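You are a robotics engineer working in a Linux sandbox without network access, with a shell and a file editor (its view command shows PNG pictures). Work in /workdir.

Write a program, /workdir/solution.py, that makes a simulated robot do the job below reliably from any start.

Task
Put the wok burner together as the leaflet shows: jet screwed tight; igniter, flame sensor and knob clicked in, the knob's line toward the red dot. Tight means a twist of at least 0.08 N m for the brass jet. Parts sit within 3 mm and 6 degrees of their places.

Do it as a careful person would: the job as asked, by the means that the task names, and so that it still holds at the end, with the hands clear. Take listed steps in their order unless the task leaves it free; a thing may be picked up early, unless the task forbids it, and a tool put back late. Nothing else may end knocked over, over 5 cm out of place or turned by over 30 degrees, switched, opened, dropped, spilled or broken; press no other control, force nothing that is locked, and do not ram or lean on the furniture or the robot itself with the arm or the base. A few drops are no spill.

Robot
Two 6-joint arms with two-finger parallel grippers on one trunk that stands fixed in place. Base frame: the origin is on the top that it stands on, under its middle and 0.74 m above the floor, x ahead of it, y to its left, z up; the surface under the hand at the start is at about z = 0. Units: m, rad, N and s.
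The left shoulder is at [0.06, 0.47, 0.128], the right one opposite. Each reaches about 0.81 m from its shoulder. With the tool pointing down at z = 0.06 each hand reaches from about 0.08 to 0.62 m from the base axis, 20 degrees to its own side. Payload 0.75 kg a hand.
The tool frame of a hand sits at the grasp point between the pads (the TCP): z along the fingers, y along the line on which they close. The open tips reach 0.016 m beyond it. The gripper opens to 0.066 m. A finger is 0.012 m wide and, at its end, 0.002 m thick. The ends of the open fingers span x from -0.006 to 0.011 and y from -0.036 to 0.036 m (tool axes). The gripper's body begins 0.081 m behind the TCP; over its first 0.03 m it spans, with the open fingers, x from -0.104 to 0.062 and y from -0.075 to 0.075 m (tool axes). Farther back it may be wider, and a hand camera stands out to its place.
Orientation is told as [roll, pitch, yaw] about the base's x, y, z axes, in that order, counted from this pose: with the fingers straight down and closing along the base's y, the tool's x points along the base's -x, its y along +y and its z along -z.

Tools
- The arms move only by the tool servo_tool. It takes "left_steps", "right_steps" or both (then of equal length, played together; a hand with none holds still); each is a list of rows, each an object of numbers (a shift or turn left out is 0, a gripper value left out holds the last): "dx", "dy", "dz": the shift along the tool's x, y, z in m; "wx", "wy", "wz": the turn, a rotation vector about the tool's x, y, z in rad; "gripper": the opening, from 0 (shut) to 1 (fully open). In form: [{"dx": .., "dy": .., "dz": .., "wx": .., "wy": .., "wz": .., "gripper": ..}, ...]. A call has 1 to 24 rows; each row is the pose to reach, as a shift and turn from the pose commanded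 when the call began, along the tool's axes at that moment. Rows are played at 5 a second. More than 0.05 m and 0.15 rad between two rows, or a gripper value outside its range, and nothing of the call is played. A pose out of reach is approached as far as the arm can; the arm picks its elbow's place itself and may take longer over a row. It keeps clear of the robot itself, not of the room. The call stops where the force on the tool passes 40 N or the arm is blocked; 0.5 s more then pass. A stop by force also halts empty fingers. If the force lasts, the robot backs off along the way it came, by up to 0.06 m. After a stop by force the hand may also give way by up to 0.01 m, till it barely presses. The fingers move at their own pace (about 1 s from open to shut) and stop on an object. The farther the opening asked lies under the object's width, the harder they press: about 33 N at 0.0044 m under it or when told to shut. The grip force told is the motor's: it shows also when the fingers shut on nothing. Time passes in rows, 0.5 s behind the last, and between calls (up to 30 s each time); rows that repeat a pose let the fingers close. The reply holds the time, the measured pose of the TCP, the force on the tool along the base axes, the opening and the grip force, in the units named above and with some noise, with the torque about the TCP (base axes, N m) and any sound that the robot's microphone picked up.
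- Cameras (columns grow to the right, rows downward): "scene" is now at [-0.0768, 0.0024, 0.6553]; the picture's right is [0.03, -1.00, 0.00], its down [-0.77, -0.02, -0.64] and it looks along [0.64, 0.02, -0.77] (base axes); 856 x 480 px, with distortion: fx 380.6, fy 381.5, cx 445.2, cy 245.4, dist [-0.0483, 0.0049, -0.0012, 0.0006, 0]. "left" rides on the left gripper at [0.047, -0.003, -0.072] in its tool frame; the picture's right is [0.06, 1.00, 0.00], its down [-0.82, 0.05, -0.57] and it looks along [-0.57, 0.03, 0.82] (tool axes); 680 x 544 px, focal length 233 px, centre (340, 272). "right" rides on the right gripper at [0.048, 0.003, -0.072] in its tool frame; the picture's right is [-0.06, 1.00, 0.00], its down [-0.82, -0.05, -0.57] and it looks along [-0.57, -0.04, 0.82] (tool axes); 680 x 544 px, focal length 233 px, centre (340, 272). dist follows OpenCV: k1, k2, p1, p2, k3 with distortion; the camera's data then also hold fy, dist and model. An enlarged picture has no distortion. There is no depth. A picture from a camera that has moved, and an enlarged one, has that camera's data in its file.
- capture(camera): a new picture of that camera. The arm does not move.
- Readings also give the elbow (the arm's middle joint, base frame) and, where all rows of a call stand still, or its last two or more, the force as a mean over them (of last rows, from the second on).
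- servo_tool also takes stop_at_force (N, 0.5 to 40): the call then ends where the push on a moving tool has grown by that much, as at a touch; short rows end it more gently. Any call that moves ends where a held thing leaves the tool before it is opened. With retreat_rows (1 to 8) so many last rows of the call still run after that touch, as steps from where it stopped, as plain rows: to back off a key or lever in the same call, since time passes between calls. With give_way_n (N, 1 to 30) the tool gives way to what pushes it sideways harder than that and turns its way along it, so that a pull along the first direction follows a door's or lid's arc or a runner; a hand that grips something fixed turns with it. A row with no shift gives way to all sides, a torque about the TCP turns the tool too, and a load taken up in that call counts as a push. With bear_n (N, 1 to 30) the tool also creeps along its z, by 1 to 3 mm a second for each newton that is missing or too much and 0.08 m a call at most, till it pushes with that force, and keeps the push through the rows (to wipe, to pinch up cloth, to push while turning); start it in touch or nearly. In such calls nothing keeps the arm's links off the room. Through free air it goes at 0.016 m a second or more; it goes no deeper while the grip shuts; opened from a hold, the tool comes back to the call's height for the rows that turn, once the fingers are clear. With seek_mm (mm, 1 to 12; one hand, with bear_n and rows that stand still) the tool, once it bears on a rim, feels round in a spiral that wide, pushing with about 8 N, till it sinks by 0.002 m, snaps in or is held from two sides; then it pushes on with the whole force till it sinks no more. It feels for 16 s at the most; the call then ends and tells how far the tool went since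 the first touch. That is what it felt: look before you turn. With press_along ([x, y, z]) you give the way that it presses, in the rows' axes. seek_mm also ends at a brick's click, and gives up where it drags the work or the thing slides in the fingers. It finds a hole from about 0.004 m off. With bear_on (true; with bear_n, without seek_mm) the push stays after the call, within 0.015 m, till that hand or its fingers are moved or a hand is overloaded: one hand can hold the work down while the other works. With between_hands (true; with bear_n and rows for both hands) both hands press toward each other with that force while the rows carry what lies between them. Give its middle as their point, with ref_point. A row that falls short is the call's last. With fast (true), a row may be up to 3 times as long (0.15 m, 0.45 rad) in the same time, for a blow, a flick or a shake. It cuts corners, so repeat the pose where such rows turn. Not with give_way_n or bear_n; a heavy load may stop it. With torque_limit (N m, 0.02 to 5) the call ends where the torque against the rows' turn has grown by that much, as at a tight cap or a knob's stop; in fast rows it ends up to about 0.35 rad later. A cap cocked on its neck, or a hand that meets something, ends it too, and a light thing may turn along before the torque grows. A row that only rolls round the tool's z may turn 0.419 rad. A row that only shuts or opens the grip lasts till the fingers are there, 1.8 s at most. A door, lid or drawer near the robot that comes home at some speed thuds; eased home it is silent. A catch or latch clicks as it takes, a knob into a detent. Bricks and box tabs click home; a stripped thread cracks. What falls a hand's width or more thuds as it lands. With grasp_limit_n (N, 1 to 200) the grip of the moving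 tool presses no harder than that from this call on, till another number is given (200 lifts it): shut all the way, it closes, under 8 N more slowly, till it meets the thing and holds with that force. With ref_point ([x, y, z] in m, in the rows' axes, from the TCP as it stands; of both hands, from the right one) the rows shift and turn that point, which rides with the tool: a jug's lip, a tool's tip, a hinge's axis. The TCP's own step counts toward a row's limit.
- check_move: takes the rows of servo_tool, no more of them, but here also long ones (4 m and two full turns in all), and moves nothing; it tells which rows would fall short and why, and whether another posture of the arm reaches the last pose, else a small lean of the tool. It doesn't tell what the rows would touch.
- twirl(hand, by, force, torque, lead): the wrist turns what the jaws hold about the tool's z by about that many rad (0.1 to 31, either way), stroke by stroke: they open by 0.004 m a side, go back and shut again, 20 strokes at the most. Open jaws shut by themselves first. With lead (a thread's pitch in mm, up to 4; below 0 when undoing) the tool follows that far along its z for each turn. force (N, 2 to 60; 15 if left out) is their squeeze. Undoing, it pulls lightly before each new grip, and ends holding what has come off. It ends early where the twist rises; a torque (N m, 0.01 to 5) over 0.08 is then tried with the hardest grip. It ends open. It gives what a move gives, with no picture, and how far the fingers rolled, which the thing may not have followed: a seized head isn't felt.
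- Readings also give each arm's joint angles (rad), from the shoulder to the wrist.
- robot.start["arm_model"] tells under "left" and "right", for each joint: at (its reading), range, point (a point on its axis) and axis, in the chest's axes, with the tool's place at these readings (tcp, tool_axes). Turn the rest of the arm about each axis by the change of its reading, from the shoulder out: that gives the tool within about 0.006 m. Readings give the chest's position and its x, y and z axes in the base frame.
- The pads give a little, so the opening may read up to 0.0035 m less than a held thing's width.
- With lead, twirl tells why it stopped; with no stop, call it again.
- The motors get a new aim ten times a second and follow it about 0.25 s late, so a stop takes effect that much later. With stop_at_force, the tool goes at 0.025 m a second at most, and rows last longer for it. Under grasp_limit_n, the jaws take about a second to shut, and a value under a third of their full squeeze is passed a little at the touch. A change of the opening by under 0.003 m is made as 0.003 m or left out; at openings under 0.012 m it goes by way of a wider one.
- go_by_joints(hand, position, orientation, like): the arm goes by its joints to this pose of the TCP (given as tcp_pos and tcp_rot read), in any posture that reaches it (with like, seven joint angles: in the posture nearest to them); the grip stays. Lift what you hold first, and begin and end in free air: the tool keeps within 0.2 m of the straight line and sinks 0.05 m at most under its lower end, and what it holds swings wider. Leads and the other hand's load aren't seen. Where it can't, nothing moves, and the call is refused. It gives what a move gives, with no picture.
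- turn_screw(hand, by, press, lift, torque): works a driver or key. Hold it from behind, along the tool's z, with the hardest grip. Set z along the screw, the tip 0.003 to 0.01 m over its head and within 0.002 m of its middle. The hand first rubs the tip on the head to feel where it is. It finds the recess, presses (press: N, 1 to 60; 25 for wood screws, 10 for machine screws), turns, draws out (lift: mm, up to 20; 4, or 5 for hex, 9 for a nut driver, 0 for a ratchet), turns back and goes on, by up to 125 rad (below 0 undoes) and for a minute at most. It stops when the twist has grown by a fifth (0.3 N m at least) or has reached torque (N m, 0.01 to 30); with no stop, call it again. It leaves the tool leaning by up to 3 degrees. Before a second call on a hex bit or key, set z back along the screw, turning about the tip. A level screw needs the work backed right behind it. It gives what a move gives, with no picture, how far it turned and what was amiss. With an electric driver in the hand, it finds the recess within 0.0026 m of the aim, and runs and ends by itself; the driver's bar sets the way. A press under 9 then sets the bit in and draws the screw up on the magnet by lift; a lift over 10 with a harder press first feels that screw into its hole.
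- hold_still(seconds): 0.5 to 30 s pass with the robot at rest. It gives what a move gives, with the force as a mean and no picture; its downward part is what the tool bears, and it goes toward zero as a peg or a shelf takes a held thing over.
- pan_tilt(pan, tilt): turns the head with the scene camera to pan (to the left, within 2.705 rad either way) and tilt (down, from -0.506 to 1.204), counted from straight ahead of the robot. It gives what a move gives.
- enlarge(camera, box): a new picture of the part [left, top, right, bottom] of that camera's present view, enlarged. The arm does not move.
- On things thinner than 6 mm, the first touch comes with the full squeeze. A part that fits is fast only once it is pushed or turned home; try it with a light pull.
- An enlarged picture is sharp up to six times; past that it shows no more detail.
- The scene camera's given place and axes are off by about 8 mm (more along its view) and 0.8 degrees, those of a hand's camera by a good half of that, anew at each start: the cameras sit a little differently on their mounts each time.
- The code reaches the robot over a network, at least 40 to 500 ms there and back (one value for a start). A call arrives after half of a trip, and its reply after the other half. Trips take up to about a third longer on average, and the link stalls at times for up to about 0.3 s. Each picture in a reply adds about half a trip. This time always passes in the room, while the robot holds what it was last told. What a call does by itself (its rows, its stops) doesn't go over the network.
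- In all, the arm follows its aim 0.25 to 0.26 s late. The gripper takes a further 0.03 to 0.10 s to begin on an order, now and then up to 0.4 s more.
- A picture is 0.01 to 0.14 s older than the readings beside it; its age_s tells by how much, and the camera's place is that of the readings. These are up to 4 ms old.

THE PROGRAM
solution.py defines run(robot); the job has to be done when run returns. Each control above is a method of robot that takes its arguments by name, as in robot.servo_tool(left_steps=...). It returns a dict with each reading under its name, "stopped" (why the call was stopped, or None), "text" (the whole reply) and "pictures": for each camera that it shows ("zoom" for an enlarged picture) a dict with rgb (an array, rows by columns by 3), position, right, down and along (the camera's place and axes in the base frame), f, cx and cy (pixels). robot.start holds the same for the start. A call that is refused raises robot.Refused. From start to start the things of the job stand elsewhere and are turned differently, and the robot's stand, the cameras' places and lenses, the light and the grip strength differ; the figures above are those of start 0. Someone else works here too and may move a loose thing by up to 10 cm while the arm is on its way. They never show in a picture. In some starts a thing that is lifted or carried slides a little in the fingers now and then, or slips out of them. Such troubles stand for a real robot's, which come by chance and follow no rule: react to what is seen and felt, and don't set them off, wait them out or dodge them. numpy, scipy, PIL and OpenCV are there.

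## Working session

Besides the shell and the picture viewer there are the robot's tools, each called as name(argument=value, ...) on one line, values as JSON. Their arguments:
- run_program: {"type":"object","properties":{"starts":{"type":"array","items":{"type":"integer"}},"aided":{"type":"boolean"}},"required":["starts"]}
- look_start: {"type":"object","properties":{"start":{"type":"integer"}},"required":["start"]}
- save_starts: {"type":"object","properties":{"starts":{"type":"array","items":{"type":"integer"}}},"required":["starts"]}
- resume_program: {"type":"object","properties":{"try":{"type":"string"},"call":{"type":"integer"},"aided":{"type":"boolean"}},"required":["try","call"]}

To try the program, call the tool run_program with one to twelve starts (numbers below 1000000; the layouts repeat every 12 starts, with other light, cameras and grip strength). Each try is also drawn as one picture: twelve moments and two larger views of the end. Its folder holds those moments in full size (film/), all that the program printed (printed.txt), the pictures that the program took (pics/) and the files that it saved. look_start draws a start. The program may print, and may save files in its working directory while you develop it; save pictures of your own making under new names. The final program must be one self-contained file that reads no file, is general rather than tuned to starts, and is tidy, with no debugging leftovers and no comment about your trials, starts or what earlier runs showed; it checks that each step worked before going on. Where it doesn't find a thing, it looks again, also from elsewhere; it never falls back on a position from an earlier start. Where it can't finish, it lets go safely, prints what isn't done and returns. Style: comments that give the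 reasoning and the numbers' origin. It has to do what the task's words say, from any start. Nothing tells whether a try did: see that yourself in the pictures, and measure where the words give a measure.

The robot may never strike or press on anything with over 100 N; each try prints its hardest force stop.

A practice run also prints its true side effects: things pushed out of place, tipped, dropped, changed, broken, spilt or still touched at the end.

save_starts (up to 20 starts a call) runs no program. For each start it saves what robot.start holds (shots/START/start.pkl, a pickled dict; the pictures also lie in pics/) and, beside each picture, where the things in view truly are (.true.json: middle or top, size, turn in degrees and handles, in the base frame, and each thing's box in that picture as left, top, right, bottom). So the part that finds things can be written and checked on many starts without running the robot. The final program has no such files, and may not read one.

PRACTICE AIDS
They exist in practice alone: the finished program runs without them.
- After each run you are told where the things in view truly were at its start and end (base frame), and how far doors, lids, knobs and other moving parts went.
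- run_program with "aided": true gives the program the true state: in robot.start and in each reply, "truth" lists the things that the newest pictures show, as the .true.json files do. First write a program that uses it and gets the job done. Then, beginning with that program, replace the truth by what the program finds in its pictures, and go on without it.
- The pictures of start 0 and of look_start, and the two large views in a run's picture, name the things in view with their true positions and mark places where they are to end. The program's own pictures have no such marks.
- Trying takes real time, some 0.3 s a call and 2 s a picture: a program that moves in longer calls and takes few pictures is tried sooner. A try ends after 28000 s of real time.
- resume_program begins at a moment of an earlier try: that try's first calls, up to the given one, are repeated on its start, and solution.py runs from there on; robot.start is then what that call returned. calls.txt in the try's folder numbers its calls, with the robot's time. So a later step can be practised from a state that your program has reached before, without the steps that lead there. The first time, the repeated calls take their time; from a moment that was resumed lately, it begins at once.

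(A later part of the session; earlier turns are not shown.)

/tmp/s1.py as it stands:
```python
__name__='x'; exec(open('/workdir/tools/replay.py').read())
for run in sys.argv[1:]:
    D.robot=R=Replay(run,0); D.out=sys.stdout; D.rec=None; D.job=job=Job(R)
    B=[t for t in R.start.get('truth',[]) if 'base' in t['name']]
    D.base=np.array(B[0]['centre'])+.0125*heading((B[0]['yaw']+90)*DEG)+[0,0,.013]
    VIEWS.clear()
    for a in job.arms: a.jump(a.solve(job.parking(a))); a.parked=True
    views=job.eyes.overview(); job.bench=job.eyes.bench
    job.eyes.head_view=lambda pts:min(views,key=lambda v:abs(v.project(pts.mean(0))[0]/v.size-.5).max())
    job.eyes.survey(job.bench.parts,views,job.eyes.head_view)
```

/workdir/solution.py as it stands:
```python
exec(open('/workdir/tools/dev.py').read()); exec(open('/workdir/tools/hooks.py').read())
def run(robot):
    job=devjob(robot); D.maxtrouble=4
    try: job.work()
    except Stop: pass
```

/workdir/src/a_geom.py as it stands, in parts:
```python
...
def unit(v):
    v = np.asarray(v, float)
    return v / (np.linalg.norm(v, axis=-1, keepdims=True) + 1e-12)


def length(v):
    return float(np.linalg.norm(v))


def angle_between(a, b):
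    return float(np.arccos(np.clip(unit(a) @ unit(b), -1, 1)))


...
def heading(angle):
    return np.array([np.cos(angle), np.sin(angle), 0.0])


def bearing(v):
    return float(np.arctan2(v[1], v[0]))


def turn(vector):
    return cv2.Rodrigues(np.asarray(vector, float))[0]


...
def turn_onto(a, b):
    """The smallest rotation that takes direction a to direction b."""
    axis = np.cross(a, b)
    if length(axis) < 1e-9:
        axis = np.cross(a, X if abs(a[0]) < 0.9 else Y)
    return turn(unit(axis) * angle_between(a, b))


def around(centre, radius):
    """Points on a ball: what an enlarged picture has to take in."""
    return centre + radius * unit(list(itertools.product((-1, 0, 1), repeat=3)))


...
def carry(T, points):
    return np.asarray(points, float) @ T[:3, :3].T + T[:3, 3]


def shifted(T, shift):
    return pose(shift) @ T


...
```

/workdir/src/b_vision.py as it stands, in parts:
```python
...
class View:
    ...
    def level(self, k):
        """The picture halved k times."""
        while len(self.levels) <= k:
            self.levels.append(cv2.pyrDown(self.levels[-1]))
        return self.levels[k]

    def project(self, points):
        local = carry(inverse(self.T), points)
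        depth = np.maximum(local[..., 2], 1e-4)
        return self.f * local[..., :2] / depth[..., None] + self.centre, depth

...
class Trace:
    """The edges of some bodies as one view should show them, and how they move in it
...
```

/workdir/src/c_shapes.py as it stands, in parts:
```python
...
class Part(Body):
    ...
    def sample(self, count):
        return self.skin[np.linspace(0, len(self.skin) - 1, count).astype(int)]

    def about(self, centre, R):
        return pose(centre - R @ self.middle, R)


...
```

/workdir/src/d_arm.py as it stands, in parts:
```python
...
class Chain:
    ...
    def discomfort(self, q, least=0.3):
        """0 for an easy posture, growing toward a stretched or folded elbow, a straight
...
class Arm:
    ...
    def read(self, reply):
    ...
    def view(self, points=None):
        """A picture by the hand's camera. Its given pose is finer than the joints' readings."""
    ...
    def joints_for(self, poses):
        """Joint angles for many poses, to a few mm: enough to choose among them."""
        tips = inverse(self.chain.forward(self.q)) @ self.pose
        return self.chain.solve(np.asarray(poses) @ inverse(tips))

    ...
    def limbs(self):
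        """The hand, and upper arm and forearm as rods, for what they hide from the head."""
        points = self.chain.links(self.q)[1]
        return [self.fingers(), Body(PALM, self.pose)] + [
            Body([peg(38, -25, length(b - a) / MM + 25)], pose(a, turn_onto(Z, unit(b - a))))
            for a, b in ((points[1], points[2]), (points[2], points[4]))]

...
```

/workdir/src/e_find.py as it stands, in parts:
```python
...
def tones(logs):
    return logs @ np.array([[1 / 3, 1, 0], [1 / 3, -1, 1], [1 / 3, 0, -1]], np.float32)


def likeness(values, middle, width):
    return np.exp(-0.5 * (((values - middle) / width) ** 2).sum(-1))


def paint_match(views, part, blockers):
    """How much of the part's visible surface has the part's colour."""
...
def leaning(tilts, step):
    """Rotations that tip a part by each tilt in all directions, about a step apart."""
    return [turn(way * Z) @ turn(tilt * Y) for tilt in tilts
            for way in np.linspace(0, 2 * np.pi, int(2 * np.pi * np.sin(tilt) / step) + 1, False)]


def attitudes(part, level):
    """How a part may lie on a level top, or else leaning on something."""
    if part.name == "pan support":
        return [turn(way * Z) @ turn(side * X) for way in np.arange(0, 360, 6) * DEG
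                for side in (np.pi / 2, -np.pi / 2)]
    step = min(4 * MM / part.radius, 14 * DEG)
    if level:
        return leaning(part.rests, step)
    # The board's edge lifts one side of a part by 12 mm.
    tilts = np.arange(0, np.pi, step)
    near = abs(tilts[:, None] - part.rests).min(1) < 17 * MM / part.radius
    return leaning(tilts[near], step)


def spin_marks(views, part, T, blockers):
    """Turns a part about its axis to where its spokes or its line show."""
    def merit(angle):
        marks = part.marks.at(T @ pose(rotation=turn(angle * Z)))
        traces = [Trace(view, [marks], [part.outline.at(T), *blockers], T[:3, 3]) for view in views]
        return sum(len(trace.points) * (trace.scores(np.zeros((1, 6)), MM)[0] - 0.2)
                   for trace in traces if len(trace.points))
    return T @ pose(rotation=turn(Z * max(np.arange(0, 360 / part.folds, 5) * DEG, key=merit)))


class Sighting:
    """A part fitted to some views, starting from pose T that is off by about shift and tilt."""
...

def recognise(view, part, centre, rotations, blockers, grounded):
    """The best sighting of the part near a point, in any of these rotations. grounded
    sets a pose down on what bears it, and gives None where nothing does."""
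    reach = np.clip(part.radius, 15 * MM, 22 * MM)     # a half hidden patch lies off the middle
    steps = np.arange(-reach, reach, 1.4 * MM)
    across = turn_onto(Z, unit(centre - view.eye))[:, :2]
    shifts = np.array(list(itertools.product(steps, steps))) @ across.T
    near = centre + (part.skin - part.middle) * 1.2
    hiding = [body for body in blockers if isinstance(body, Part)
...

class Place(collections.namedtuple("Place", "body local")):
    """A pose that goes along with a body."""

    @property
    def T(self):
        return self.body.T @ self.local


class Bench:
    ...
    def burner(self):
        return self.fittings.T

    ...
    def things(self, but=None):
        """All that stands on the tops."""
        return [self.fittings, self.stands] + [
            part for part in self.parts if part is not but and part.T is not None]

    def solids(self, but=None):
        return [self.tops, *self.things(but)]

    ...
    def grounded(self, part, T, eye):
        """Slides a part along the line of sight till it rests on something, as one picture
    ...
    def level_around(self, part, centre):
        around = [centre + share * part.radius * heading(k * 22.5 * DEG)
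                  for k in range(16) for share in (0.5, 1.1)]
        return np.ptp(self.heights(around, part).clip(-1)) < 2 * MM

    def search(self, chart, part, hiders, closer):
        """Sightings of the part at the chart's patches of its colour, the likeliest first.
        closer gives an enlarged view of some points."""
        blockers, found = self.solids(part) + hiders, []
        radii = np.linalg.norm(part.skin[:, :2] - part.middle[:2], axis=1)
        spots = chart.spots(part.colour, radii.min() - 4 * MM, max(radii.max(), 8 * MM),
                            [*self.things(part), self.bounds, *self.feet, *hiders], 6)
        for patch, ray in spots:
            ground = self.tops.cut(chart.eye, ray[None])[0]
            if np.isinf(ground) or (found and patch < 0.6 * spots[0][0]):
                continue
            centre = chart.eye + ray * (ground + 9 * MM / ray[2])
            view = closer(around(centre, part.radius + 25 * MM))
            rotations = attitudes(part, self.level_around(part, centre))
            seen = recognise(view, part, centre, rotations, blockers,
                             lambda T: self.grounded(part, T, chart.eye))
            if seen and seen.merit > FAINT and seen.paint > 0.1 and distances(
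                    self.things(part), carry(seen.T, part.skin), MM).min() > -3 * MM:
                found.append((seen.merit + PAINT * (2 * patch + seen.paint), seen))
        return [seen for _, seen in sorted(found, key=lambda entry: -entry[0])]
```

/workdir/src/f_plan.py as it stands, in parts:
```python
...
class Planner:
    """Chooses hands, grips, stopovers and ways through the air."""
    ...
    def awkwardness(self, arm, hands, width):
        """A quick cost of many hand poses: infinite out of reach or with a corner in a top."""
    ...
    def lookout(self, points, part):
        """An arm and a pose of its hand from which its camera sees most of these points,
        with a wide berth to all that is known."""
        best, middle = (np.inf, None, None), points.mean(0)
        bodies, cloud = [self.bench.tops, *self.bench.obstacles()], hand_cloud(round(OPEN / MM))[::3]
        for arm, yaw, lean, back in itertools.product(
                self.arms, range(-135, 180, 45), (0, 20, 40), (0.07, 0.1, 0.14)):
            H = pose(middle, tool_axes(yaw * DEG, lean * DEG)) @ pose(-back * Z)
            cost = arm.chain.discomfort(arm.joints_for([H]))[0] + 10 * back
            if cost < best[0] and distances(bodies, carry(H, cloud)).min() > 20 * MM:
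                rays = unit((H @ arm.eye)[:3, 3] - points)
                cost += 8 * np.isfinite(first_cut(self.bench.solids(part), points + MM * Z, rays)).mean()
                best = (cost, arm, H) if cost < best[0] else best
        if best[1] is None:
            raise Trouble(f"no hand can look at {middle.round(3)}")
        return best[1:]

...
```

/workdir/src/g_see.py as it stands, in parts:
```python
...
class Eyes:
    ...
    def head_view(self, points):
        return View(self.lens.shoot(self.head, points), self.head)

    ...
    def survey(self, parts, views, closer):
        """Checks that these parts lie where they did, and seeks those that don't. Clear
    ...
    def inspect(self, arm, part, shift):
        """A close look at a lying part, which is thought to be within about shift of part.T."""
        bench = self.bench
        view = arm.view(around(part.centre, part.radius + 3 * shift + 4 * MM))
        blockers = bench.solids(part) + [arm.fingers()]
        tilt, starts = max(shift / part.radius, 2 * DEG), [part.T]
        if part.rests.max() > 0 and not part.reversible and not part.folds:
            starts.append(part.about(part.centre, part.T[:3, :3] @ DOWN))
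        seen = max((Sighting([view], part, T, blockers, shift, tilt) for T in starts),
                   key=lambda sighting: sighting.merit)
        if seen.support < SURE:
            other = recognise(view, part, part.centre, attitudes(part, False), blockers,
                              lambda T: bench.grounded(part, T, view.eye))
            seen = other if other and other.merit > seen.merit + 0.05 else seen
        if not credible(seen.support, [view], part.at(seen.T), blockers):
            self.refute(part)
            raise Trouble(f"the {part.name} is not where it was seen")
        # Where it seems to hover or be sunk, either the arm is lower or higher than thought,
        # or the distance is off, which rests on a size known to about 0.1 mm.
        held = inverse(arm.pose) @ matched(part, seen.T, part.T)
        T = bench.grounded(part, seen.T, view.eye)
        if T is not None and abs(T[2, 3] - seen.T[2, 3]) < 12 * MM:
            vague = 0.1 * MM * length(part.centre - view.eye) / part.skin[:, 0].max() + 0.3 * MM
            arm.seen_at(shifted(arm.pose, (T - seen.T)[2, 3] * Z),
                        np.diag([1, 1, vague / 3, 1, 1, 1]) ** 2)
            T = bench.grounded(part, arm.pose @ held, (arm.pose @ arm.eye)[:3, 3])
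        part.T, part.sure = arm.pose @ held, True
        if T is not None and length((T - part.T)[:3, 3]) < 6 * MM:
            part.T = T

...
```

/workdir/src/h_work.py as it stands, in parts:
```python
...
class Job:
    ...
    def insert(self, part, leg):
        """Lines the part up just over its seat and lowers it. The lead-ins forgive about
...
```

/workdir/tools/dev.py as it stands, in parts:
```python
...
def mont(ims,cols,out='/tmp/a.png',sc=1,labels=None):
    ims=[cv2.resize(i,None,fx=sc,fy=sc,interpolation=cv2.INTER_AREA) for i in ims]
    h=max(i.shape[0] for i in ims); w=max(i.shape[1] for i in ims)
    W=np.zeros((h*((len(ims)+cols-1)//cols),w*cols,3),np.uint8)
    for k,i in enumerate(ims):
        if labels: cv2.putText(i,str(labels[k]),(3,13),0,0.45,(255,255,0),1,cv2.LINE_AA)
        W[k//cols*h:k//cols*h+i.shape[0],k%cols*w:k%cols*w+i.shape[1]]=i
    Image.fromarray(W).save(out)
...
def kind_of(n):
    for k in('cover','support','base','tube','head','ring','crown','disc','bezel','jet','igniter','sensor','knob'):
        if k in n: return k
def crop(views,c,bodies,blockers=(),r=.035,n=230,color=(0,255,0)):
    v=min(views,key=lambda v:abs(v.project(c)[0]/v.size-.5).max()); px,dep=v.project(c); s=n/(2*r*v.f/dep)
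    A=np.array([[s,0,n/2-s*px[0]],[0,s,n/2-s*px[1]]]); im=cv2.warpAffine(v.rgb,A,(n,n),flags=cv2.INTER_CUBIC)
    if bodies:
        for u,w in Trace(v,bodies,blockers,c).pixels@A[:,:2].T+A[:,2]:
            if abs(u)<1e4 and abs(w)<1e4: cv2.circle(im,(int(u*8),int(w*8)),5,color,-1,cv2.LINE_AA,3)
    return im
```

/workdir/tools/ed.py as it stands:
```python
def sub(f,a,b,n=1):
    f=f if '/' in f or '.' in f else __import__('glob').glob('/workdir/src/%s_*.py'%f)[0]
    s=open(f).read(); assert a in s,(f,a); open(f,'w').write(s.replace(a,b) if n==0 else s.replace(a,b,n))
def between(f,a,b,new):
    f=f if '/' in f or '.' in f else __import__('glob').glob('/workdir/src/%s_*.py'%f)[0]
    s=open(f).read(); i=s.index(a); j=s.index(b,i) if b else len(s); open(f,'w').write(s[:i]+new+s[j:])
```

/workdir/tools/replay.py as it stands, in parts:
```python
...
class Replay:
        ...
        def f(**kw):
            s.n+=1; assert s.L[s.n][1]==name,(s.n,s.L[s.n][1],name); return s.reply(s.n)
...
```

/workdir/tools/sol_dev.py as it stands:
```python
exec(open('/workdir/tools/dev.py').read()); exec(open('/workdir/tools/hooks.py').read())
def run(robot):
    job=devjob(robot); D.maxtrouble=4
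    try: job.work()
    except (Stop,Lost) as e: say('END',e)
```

View /tmp/a.png

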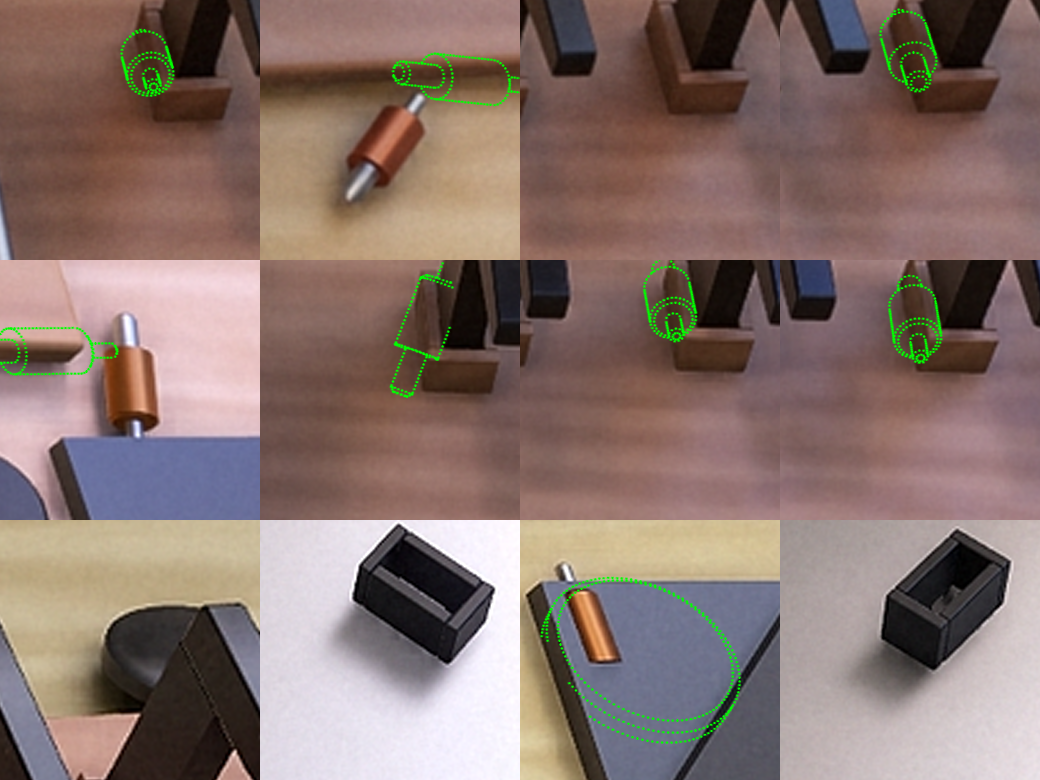

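```bash
cd /workdir && cat > /tmp/s3.py <<'E'
import sys
jobs=[a.split(':') for a in sys.argv[1:]]; ims=[]; sys.argv=sys.argv[:1]
exec(open('/tmp/s1.py').read()); src=open('/tmp/s1.py').read().split('\n',1)[1].replace('job.eyes.survey(job.bench.parts','job.eyes.survey(job.bench.parts[9:13]')
_si=Sighting.__init__
def si(self,views,part,T,*a):
    _si(self,views,part,T,*a); f=lambda T:(round(angle_between(T[:3,2],Z)/DEG),round(bearing(T[:3,2])/DEG))
    print('   S',f(T),f(self.T),round(float(self.merit),2),(carry(self.T,part.middle)-c)/MM,b.grounded(part,self.T,views[0].eye) is not None)
    ims.append(crop(views,c,[part.at(self.T)],bl,n=260))
for run,k in jobs:
    Sighting.__init__=_si; sys.argv=['',run]; exec(src); Sighting.__init__=si
    b=job.bench; hid=job.eyes.limbs(); p=b.parts[int(k)]; bl=b.solids(p)+hid
    t=[t for t in R.start['truth'] if kind_of(t['name'])==kind_of(p.name)][0]
    c=np.array(t['centre'])-D.base+b.burner[:3,3]
    v=job.eyes.head_view(around(c,.01)); n=[0,0]
    def g(T):
        r=b.grounded(p,T,v.eye); n[r is None]+=1; return r
    seen=recognise(v,p,c,attitudes(p,b.level_around(p,c)),bl,g); print(n)
mont(ims,4)
E
python3 /tmp/s3.py 023_start133:2 023_start137:2 023_start143:8 | grep -v "survey\|find_b"
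```

```text
   S (131, -72) (133, -80) 0.2 [ 13.59 -18.55  14.49] True
   S (109, -90) (109, -87) 0.24 [ 15.42 -19.04  15.16] True
   S (120, -74) (118, -73) 0.3 [20.29 18.01 -0.57] False
   S (109, -79) (107, -76) 0.26 [19.39  9.88  2.8 ] True
   S (65, 93) (68, 105) 0.33 [ 14.   -19.88  15.04] True
[9, 4]
   S (109, -34) (112, -35) 0.36 [-0.01  0.71 -0.5 ] True
   S (131, -72) (132, -63) 0.5 [11.71 15.88 -4.93] False
   S (76, 153) (56, 145) 0.46 [ 1.63  2.32 -0.25] False
   S (120, -74) (121, -73) 0.53 [11.52 15.49 -4.74] True
   S (65, -105) (63, -94) 0.26 [ 9.17 17.17 -6.72] True
   S (76, 164) (89, 165) 0.47 [-0.34 -0.59 -0.72] True
[10, 12]
   S (10, 0) (13, -1) 0.71 [ 0.68 -0.22  1.  ] True
   S (10, -51) (13, -2) 0.71 [ 0.62 -0.2   1.02] True
   S (20, -28) (22, -18) 0.55 [ 2.44 -1.58  1.4 ] True
   S (20, 0) (14, -1) 0.71 [ 0.71 -0.21  1.03] True
[8, 2]
```

```bash
cd /workdir && cat > /tmp/s4.py <<'E'
import sys
runs=sys.argv[1:]; ims=[]; sys.argv=sys.argv[:1]
exec(open('/tmp/s1.py').read()); src=open('/tmp/s1.py').read().split('\n',1)[1].replace('job.eyes.survey(job.bench.parts','job.eyes.survey(job.bench.parts[9:13]')
for run in runs:
    sys.argv=['',run]; exec(src); b=job.bench
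    for pt in ((108,-190,-40),(108,-370,-40),(-183,-430,-45),(-183,430,-45)):
        ims.append(crop(views,carry(b.burner,np.array(pt)*MM),[b.stands,b.tops],b.things()[2:],n=260,r=.035))
mont(ims,4)
E
python3 /tmp/s4.py 023_start133 023_start137 023_start139 >/dev/null
```

```text
(no output)
```

View /tmp/a.png

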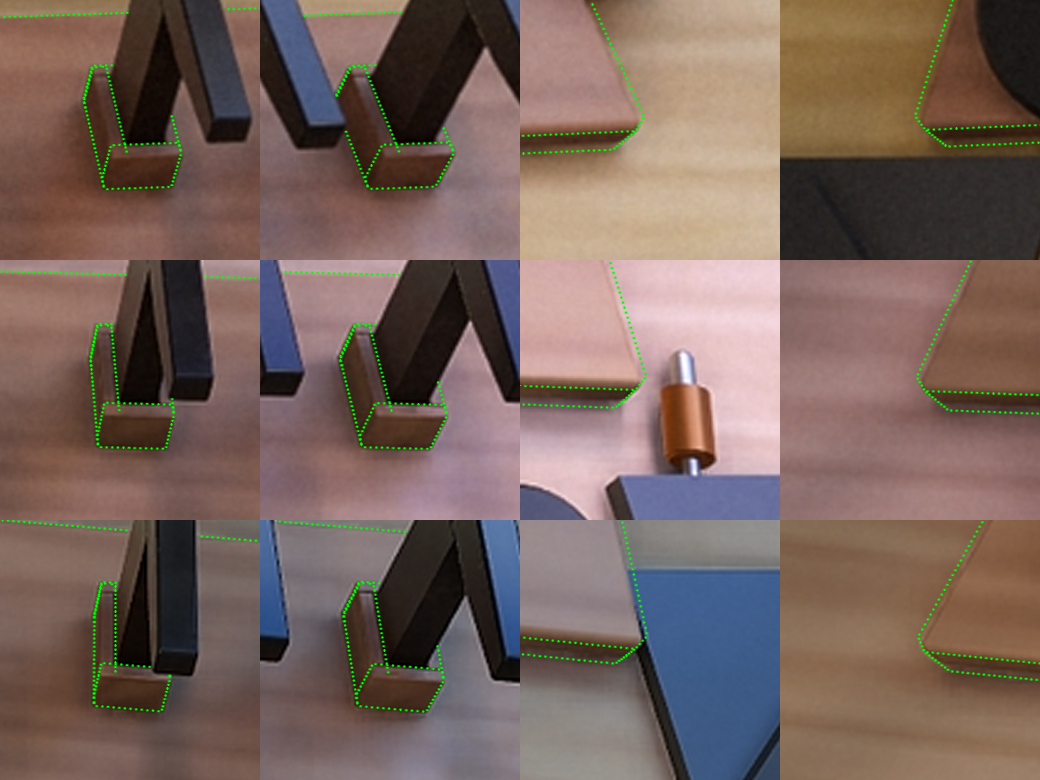

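```bash
cd /workdir && python3 - <<'E'
import sys; sys.path.insert(0,'/workdir/tools')
from ed import *
between('e','def attitudes','def spin_marks','''def attitudes(part):
    """How a part may lie: at rest, or leaning on something as high as the board."""
    if part.name == "pan support":
        return [turn(way * Z) @ turn(side * X) for way in np.arange(0, 360, 6) * DEG
                for side in (np.pi / 2, -np.pi / 2)]
    step = min(4 * MM / part.radius, 15 * DEG)
    leans = np.arange(0, min(17 * MM / part.radius, 46 * DEG), step)
    tilts = np.unique((part.rests[:, None] + np.r_[leans, -leans]).clip(0, np.pi))
    return leaning(tilts, step)


''')
sub('e',"""            rotations = attitudes(part, self.level_around(part, centre))
            seen = recognise(view, part, centre, rotations, blockers,
                             lambda T: self.grounded(part, T, chart.eye))
""","""            seen = self.recognise(view, part, centre, blockers)
""")
sub('g',"""recognise(view, part, part.centre, attitudes(part, False), blockers,
                              lambda T: bench.grounded(part, T, view.eye))""","bench.recognise(view, part, part.centre, blockers)")
between('e','def recognise','class Place','''def guesses(view, part, centre, blockers):
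    """Rough poses of the part near a point, one for each attitude, the likeliest first."""
    reach = np.clip(part.radius, 15 * MM, 22 * MM)     # a half hidden patch lies off the middle
    steps = np.arange(-reach, reach, 1.2 * MM)
    across = turn_onto(Z, unit(centre - view.eye))[:, :2]
    shifts = np.array(list(itertools.product(steps, steps))) @ across.T
    shifts = shifts[np.linalg.norm(shifts, axis=1) < reach]
    moves = view.project(centre + shifts)[0] - view.project(centre)[0]
    near = centre + (part.skin - part.middle) * 1.2
    hiding = [body for body in blockers if isinstance(body, Part)
              and np.isfinite(body.cut(near, unit(view.eye - near))).any()]
    paint, tried = likeness(tones(view.level(1)), *COLOURS[part.colour]).astype(np.float32), []
    for R in attitudes(part):
        T = part.about(centre, R)
        trace = Trace(view, [part.outline.at(T)], hiding, centre)
        if len(trace.points):
            pixels = np.float32(view.project(carry(T, part.sample(20)))[0][:, None] + moves)
            scores = (trace.scores(np.c_[shifts, 0 * shifts], 1.5 * MM, 80) + UPRIGHT * R[2, 2]
                      + PAINT * cv2.remap(paint, pixels / 2, None, cv2.INTER_NEAREST).mean(0)
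                      - 0.2 * (shifts ** 2).sum(1) / reach ** 2)
            tried.append((scores.max(), shifted(T, shifts[scores.argmax()])))
    return [T for _, T in sorted(tried, key=lambda entry: -entry[0])]


''')
sub('e','    def search(self, chart','''    def recognise(self, view, part, centre, blockers):
        """The best sighting of the part near a point, in a pose in which it could lie."""
        sightings, axes = [], []
        for T in guesses(view, part, centre, blockers)[:40]:
            fresh = all(angle_between(T[:3, 2], axis) > 2 * MM / part.radius for axis in axes)
            if len(sightings) < 4 and fresh and self.grounded(part, T, view.eye) is not None:
                seen = Sighting([view], part, T, blockers, 2 * MM, 3 * MM / part.radius,
                                bool(part.marks))
                axes.append(seen.T[:3, 2])
                seen.T = self.grounded(part, seen.T, view.eye)
                if seen.T is not None:
                    seen.paint = paint_match([view], part.at(seen.T), blockers)
                    sightings.append(seen)
        return max(sightings, key=lambda seen: seen.merit + PAINT * seen.paint, default=None)

    def search(self, chart''')
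E
(python3 /tmp/s1.py 023_start13{2,3,4,5,6,7} > /tmp/o1 & python3 /tmp/s1.py 023_start1{38,39,40,41,42,43} > /tmp/o2; wait; cat /tmp/o1 /tmp/o2 | grep survey | sed 's/ [01]\.[0-9]*\/[0-9]*//g')
```

```text
  10     0 survey igniter? ERR [ 2.2 -1.2 -0.2] tilt 91/90; flame sensor? ERR [ 4.1 -2.3 -0. ] tilt 114/114 (23.8s) 
  10     0 survey jet? ERR [ 0.  -1.4 -0.3] tilt 179/180; igniter? ERR [ 2.  -0.1 -0.3] tilt 89/90; flame sensor? ERR [ 1.9 -0.5 -0.1] tilt 91/90; centre disc? ERR [0.3 1.2 1.2] tilt 7/0 (29.4s) 
  10     0 survey igniter? ERR [-2.2  2.2  0.5] tilt 92/90; flame sensor? ERR [-5.7  4.2  2.7] tilt 73/90 (15.1s) 
  10     0 survey igniter? ERR [-2.4  3.8  0.8] tilt 84/90; flame sensor? ERR [-7.7  3.8  0.1] tilt 98/82; centre disc? ERR [-4.3  2.3  2.2] tilt 12/0 (19.0s) 
  10     0 survey igniter? ERR [-1.9  1.4  0.8] tilt 85/90; flame sensor? ERR [-3.6  2.5  0.3] tilt 87/90 (26.4s) 
  10     0 survey igniter? ERR [-0.2  1.1  2. ] tilt 101/90; flame sensor? ERR [-0.8 -0.1  0.2] tilt 88/90 (15.6s) 
  10     0 survey igniter? ERR [-4.4  1.2  0.4] tilt 88/90; flame sensor? ERR [-4.1  2.4  0.5] tilt 92/90 (16.6s) 
  10     0 survey igniter? ERR [-3.3  1.3  1.8] tilt 77/90; flame sensor? ERR [-1.   0.3  0.4] tilt 85/90 (17.1s) 
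  10     0 survey igniter? ERR [-1.8  1.5  1. ] tilt 91/90; flame sensor? ERR [-2.7  1.8 -0. ] tilt 92/90 (13.0s) 
  10     0 survey jet? ERR [-1.7  1.1  1.2] tilt 3/0; igniter? ERR [-2.7  1.1  2.5] tilt 73/90; flame sensor? ERR [-1.5  1.   0.2] tilt 89/90 (16.7s) 
  10     0 survey igniter? ERR [-1.   1.5  0.8] tilt 88/90; flame sensor? ERR [-1.5  1.7  0.6] tilt 87/90 (17.4s) 
  10     0 survey igniter? ERR [-0.7  0.3 -0.1] tilt 88/90; flame sensor? ERR [312.  170.2  26.6] tilt 125/90 (23.5s) 
```

```bash
cd /workdir && python3 - <<'E'
import sys; sys.path.insert(0,'/workdir/tools')
from ed import *
between('e','    def recognise(self','    def search(self','''    def settled(self, part, T, eye):
        """Like grounded; and with nothing to lean on, the part lies at rest."""
        centre, tilt = carry(T, part.middle), angle_between(T[:3, 2], Z)
        if part.name != "pan support" and self.level_around(part, centre):
            rest = min(part.rests, key=lambda rest: abs(rest - tilt))
            axis = np.sin(rest) * heading(bearing(T[:3, 2])) + np.cos(rest) * Z
            T = part.about(centre, turn_onto(T[:3, 2], axis) @ T[:3, :3])
        return self.grounded(part, T, eye)

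    def recognise(self, view, part, centre, blockers):
        """The best sighting of the part near a point, in a pose in which it could lie."""
        sightings, axes = [], []
        for T in guesses(view, part, centre, blockers)[:30]:
            T = self.settled(part, T, view.eye) if len(sightings) < 4 else None
            if T is not None and all(angle_between(T[:3, 2], a) > 2 * MM / part.radius for a in axes):
                seen = Sighting([view], part, T, blockers, 2 * MM, 3 * MM / part.radius,
                                bool(part.marks))
                axes += [T[:3, 2], seen.T[:3, 2]]
                seen.T = self.settled(part, seen.T, view.eye)
                if seen.T is not None:
                    seen.paint = paint_match([view], part.at(seen.T), blockers)
                    sightings.append(seen)
        return max(sightings, key=lambda seen: seen.merit + PAINT * seen.paint, default=None)

''')
E
(python3 /tmp/s1.py 023_start13{2,3,4,5,6,7} > /tmp/o1 & python3 /tmp/s1.py 023_start1{38,39,40,41,42,43} > /tmp/o2; wait; cat /tmp/o1 /tmp/o2 | grep survey | sed 's/ [01]\.[0-9]*\/[0-9]*//g; s/ERR \[[^]]*\]//g'); cat > /tmp/s5.py <<'E'
exec(open('/tmp/s1.py').read())
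P=Planner(job.bench,job.arms,job.eyes.head[:3,3])
for p in job.bench.parts:
    t=time.time(); arm,H=P.lookout(carry(p.T,p.sample(30)),p); print(p.name,arm.name,((H[:3,3]-p.centre)/MM).round(),round(bearing(-H[:3,0])/DEG),round(time.time()-t,1))
for spot in [(x, side * y, BOARD) for x, y in ((150, 330), (0, 60), (-170, 250), (0, 480)) for side in (-1, 1)]:
    m=carry(job.bench.burner, np.array(spot) * MM + 0.08 * Z); arm,H=P.lookout(around(m,MM),p); print(spot,arm.name,((H[:3,3]-m)/MM).round(),round(bearing(-H[:3,0])/DEG))
E
python3 /tmp/s5.py 023_start141 | tail -23
```

```text
  10     0 survey igniter?  tilt 90/90; flame sensor?  tilt 115/114 (22.6s) 
  10     0 survey jet?  tilt 180/180; igniter?  tilt 89/90; flame sensor?  tilt 91/90 (26.6s) 
  10     0 survey igniter?  tilt 92/90; flame sensor?  tilt 90/90 (13.6s) 
  10     0 survey igniter?  tilt 84/90; flame sensor?  tilt 117/82; centre disc?  tilt 0/0 (19.7s) 
  10     0 survey igniter?  tilt 85/90; flame sensor?  tilt 88/90 (25.1s) 
  10     0 survey igniter?  tilt 90/90; flame sensor?  tilt 68/90 (17.0s) 
  10     0 survey igniter?  tilt 90/90; flame sensor?  tilt 92/90; mixing tube?  tilt 0/0 (16.3s) 
  10     0 survey igniter?  tilt 90/90; flame sensor?  tilt 90/90 (17.4s) 
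  10     0 survey igniter?  tilt 91/90; flame sensor?  tilt 90/90; centre disc?  tilt 31/30 (16.0s) 
  10     0 survey jet?  tilt 4/0; igniter?  tilt 90/90; flame sensor?  tilt 90/90 (15.8s) 
  10     0 survey jet?  tilt 0/0; igniter?  tilt 89/90; flame sensor?  tilt 87/90 (19.9s) 
  10     0 survey igniter?  tilt 89/90; flame sensor?  tilt 125/90 (23.0s) 
jet right [ 0.  0. 69.] -90 0.2
igniter right [ 0. -0. 70.] -90 0.2
flame sensor right [ 0. 24. 66.] -90 0.2
mixing tube left [ 1. -1. 70.] -135 0.2
burner head left [-12.   2.  69.] -135 0.2
flame ring left [ 2.  1. 69.] -135 0.2
cover ring left [ 1.  0. 71.] -135 0.2
crown right [  0. -45.  53.] 90 0.2
centre disc right [-16.  16.  66.] -45 0.2
pan support right [11.  0. 72.] -135 0.2
pan support right [11.  0. 72.] -135 0.2
pan support right [11.  0. 72.] -90 0.2
pan support right [-13.   0.  68.] 0 0.2
bezel right [ 0.  1. 70.] -135 0.1
knob right [ 0.  1. 69.] -135 0.1
(150, -330, -45) right [-17.  17.  66.] -45
(150, 330, -45) left [ 0. 24. 66.] -90
(0, -60, -45) left [-0. 45. 54.] -90
(0, 60, -45) left [-0. 24. 66.] -90
(-170, -250, -45) right [ 0.  0. 70.] -90
(-170, 250, -45) left [ 0. -0. 70.] -135
(0, -480, -45) right [ 0.  0. 70.] -135
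(0, 480, -45) left [-0.  0. 70.] -135
```

```bash
cd /workdir && python3 - <<'E'
import sys; sys.path.insert(0,'/workdir/tools')
from ed import *
sub('f',"""            cost = arm.chain.discomfort(arm.joints_for([H]))[0] + 10 * back
""","""            cost = self.awkwardness(arm, H[None], OPEN)[0] + 10 * back + length(
                middle - arm.chain.shoulder)
""")
E
python3 /tmp/s5.py 023_start141 | tail -23 | tr '\n' ';'; cp tools/sol_dev.py solution.py
```

```text
jet right [ 0.  0. 69.] 45 0.2;igniter right [ 0. -0. 70.] 45 0.2;flame sensor right [ 0. 24. 66.] -90 0.2;mixing tube left [ 1. -1. 70.] -45 0.2;burner head left [-12.   2.  69.] -45 0.2;flame ring left [ 2.  1. 69.] 0 0.2;cover ring left [ 1.  0. 71.] -45 0.2;crown right [  0. -45.  53.] 90 0.2;centre disc right [ 1. -1. 70.] 0 0.2;pan support right [11.  0. 72.] 0 0.2;pan support right [11.  0. 72.] 0 0.2;pan support right [11.  0. 72.] -90 0.2;pan support right [-13.   0.  68.] 0 0.2;bezel right [ 0.  1. 70.] 0 0.2;knob right [ 0.  1. 69.] 0 0.2;(150, -330, -45) right [-24.   0.  66.] 0;(150, 330, -45) left [ 0. -0. 70.] 0;(0, -60, -45) right [-17. -17.  66.] 45;(0, 60, -45) left [-17.  17.  66.] -45;(-170, -250, -45) right [ 0.  0. 70.] 45;(-170, 250, -45) left [ 0. -0. 70.] -45;(0, -480, -45) right [ 0.  0. 70.] 0;(0, 480, -45) left [-0.  0. 70.] 0;
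```

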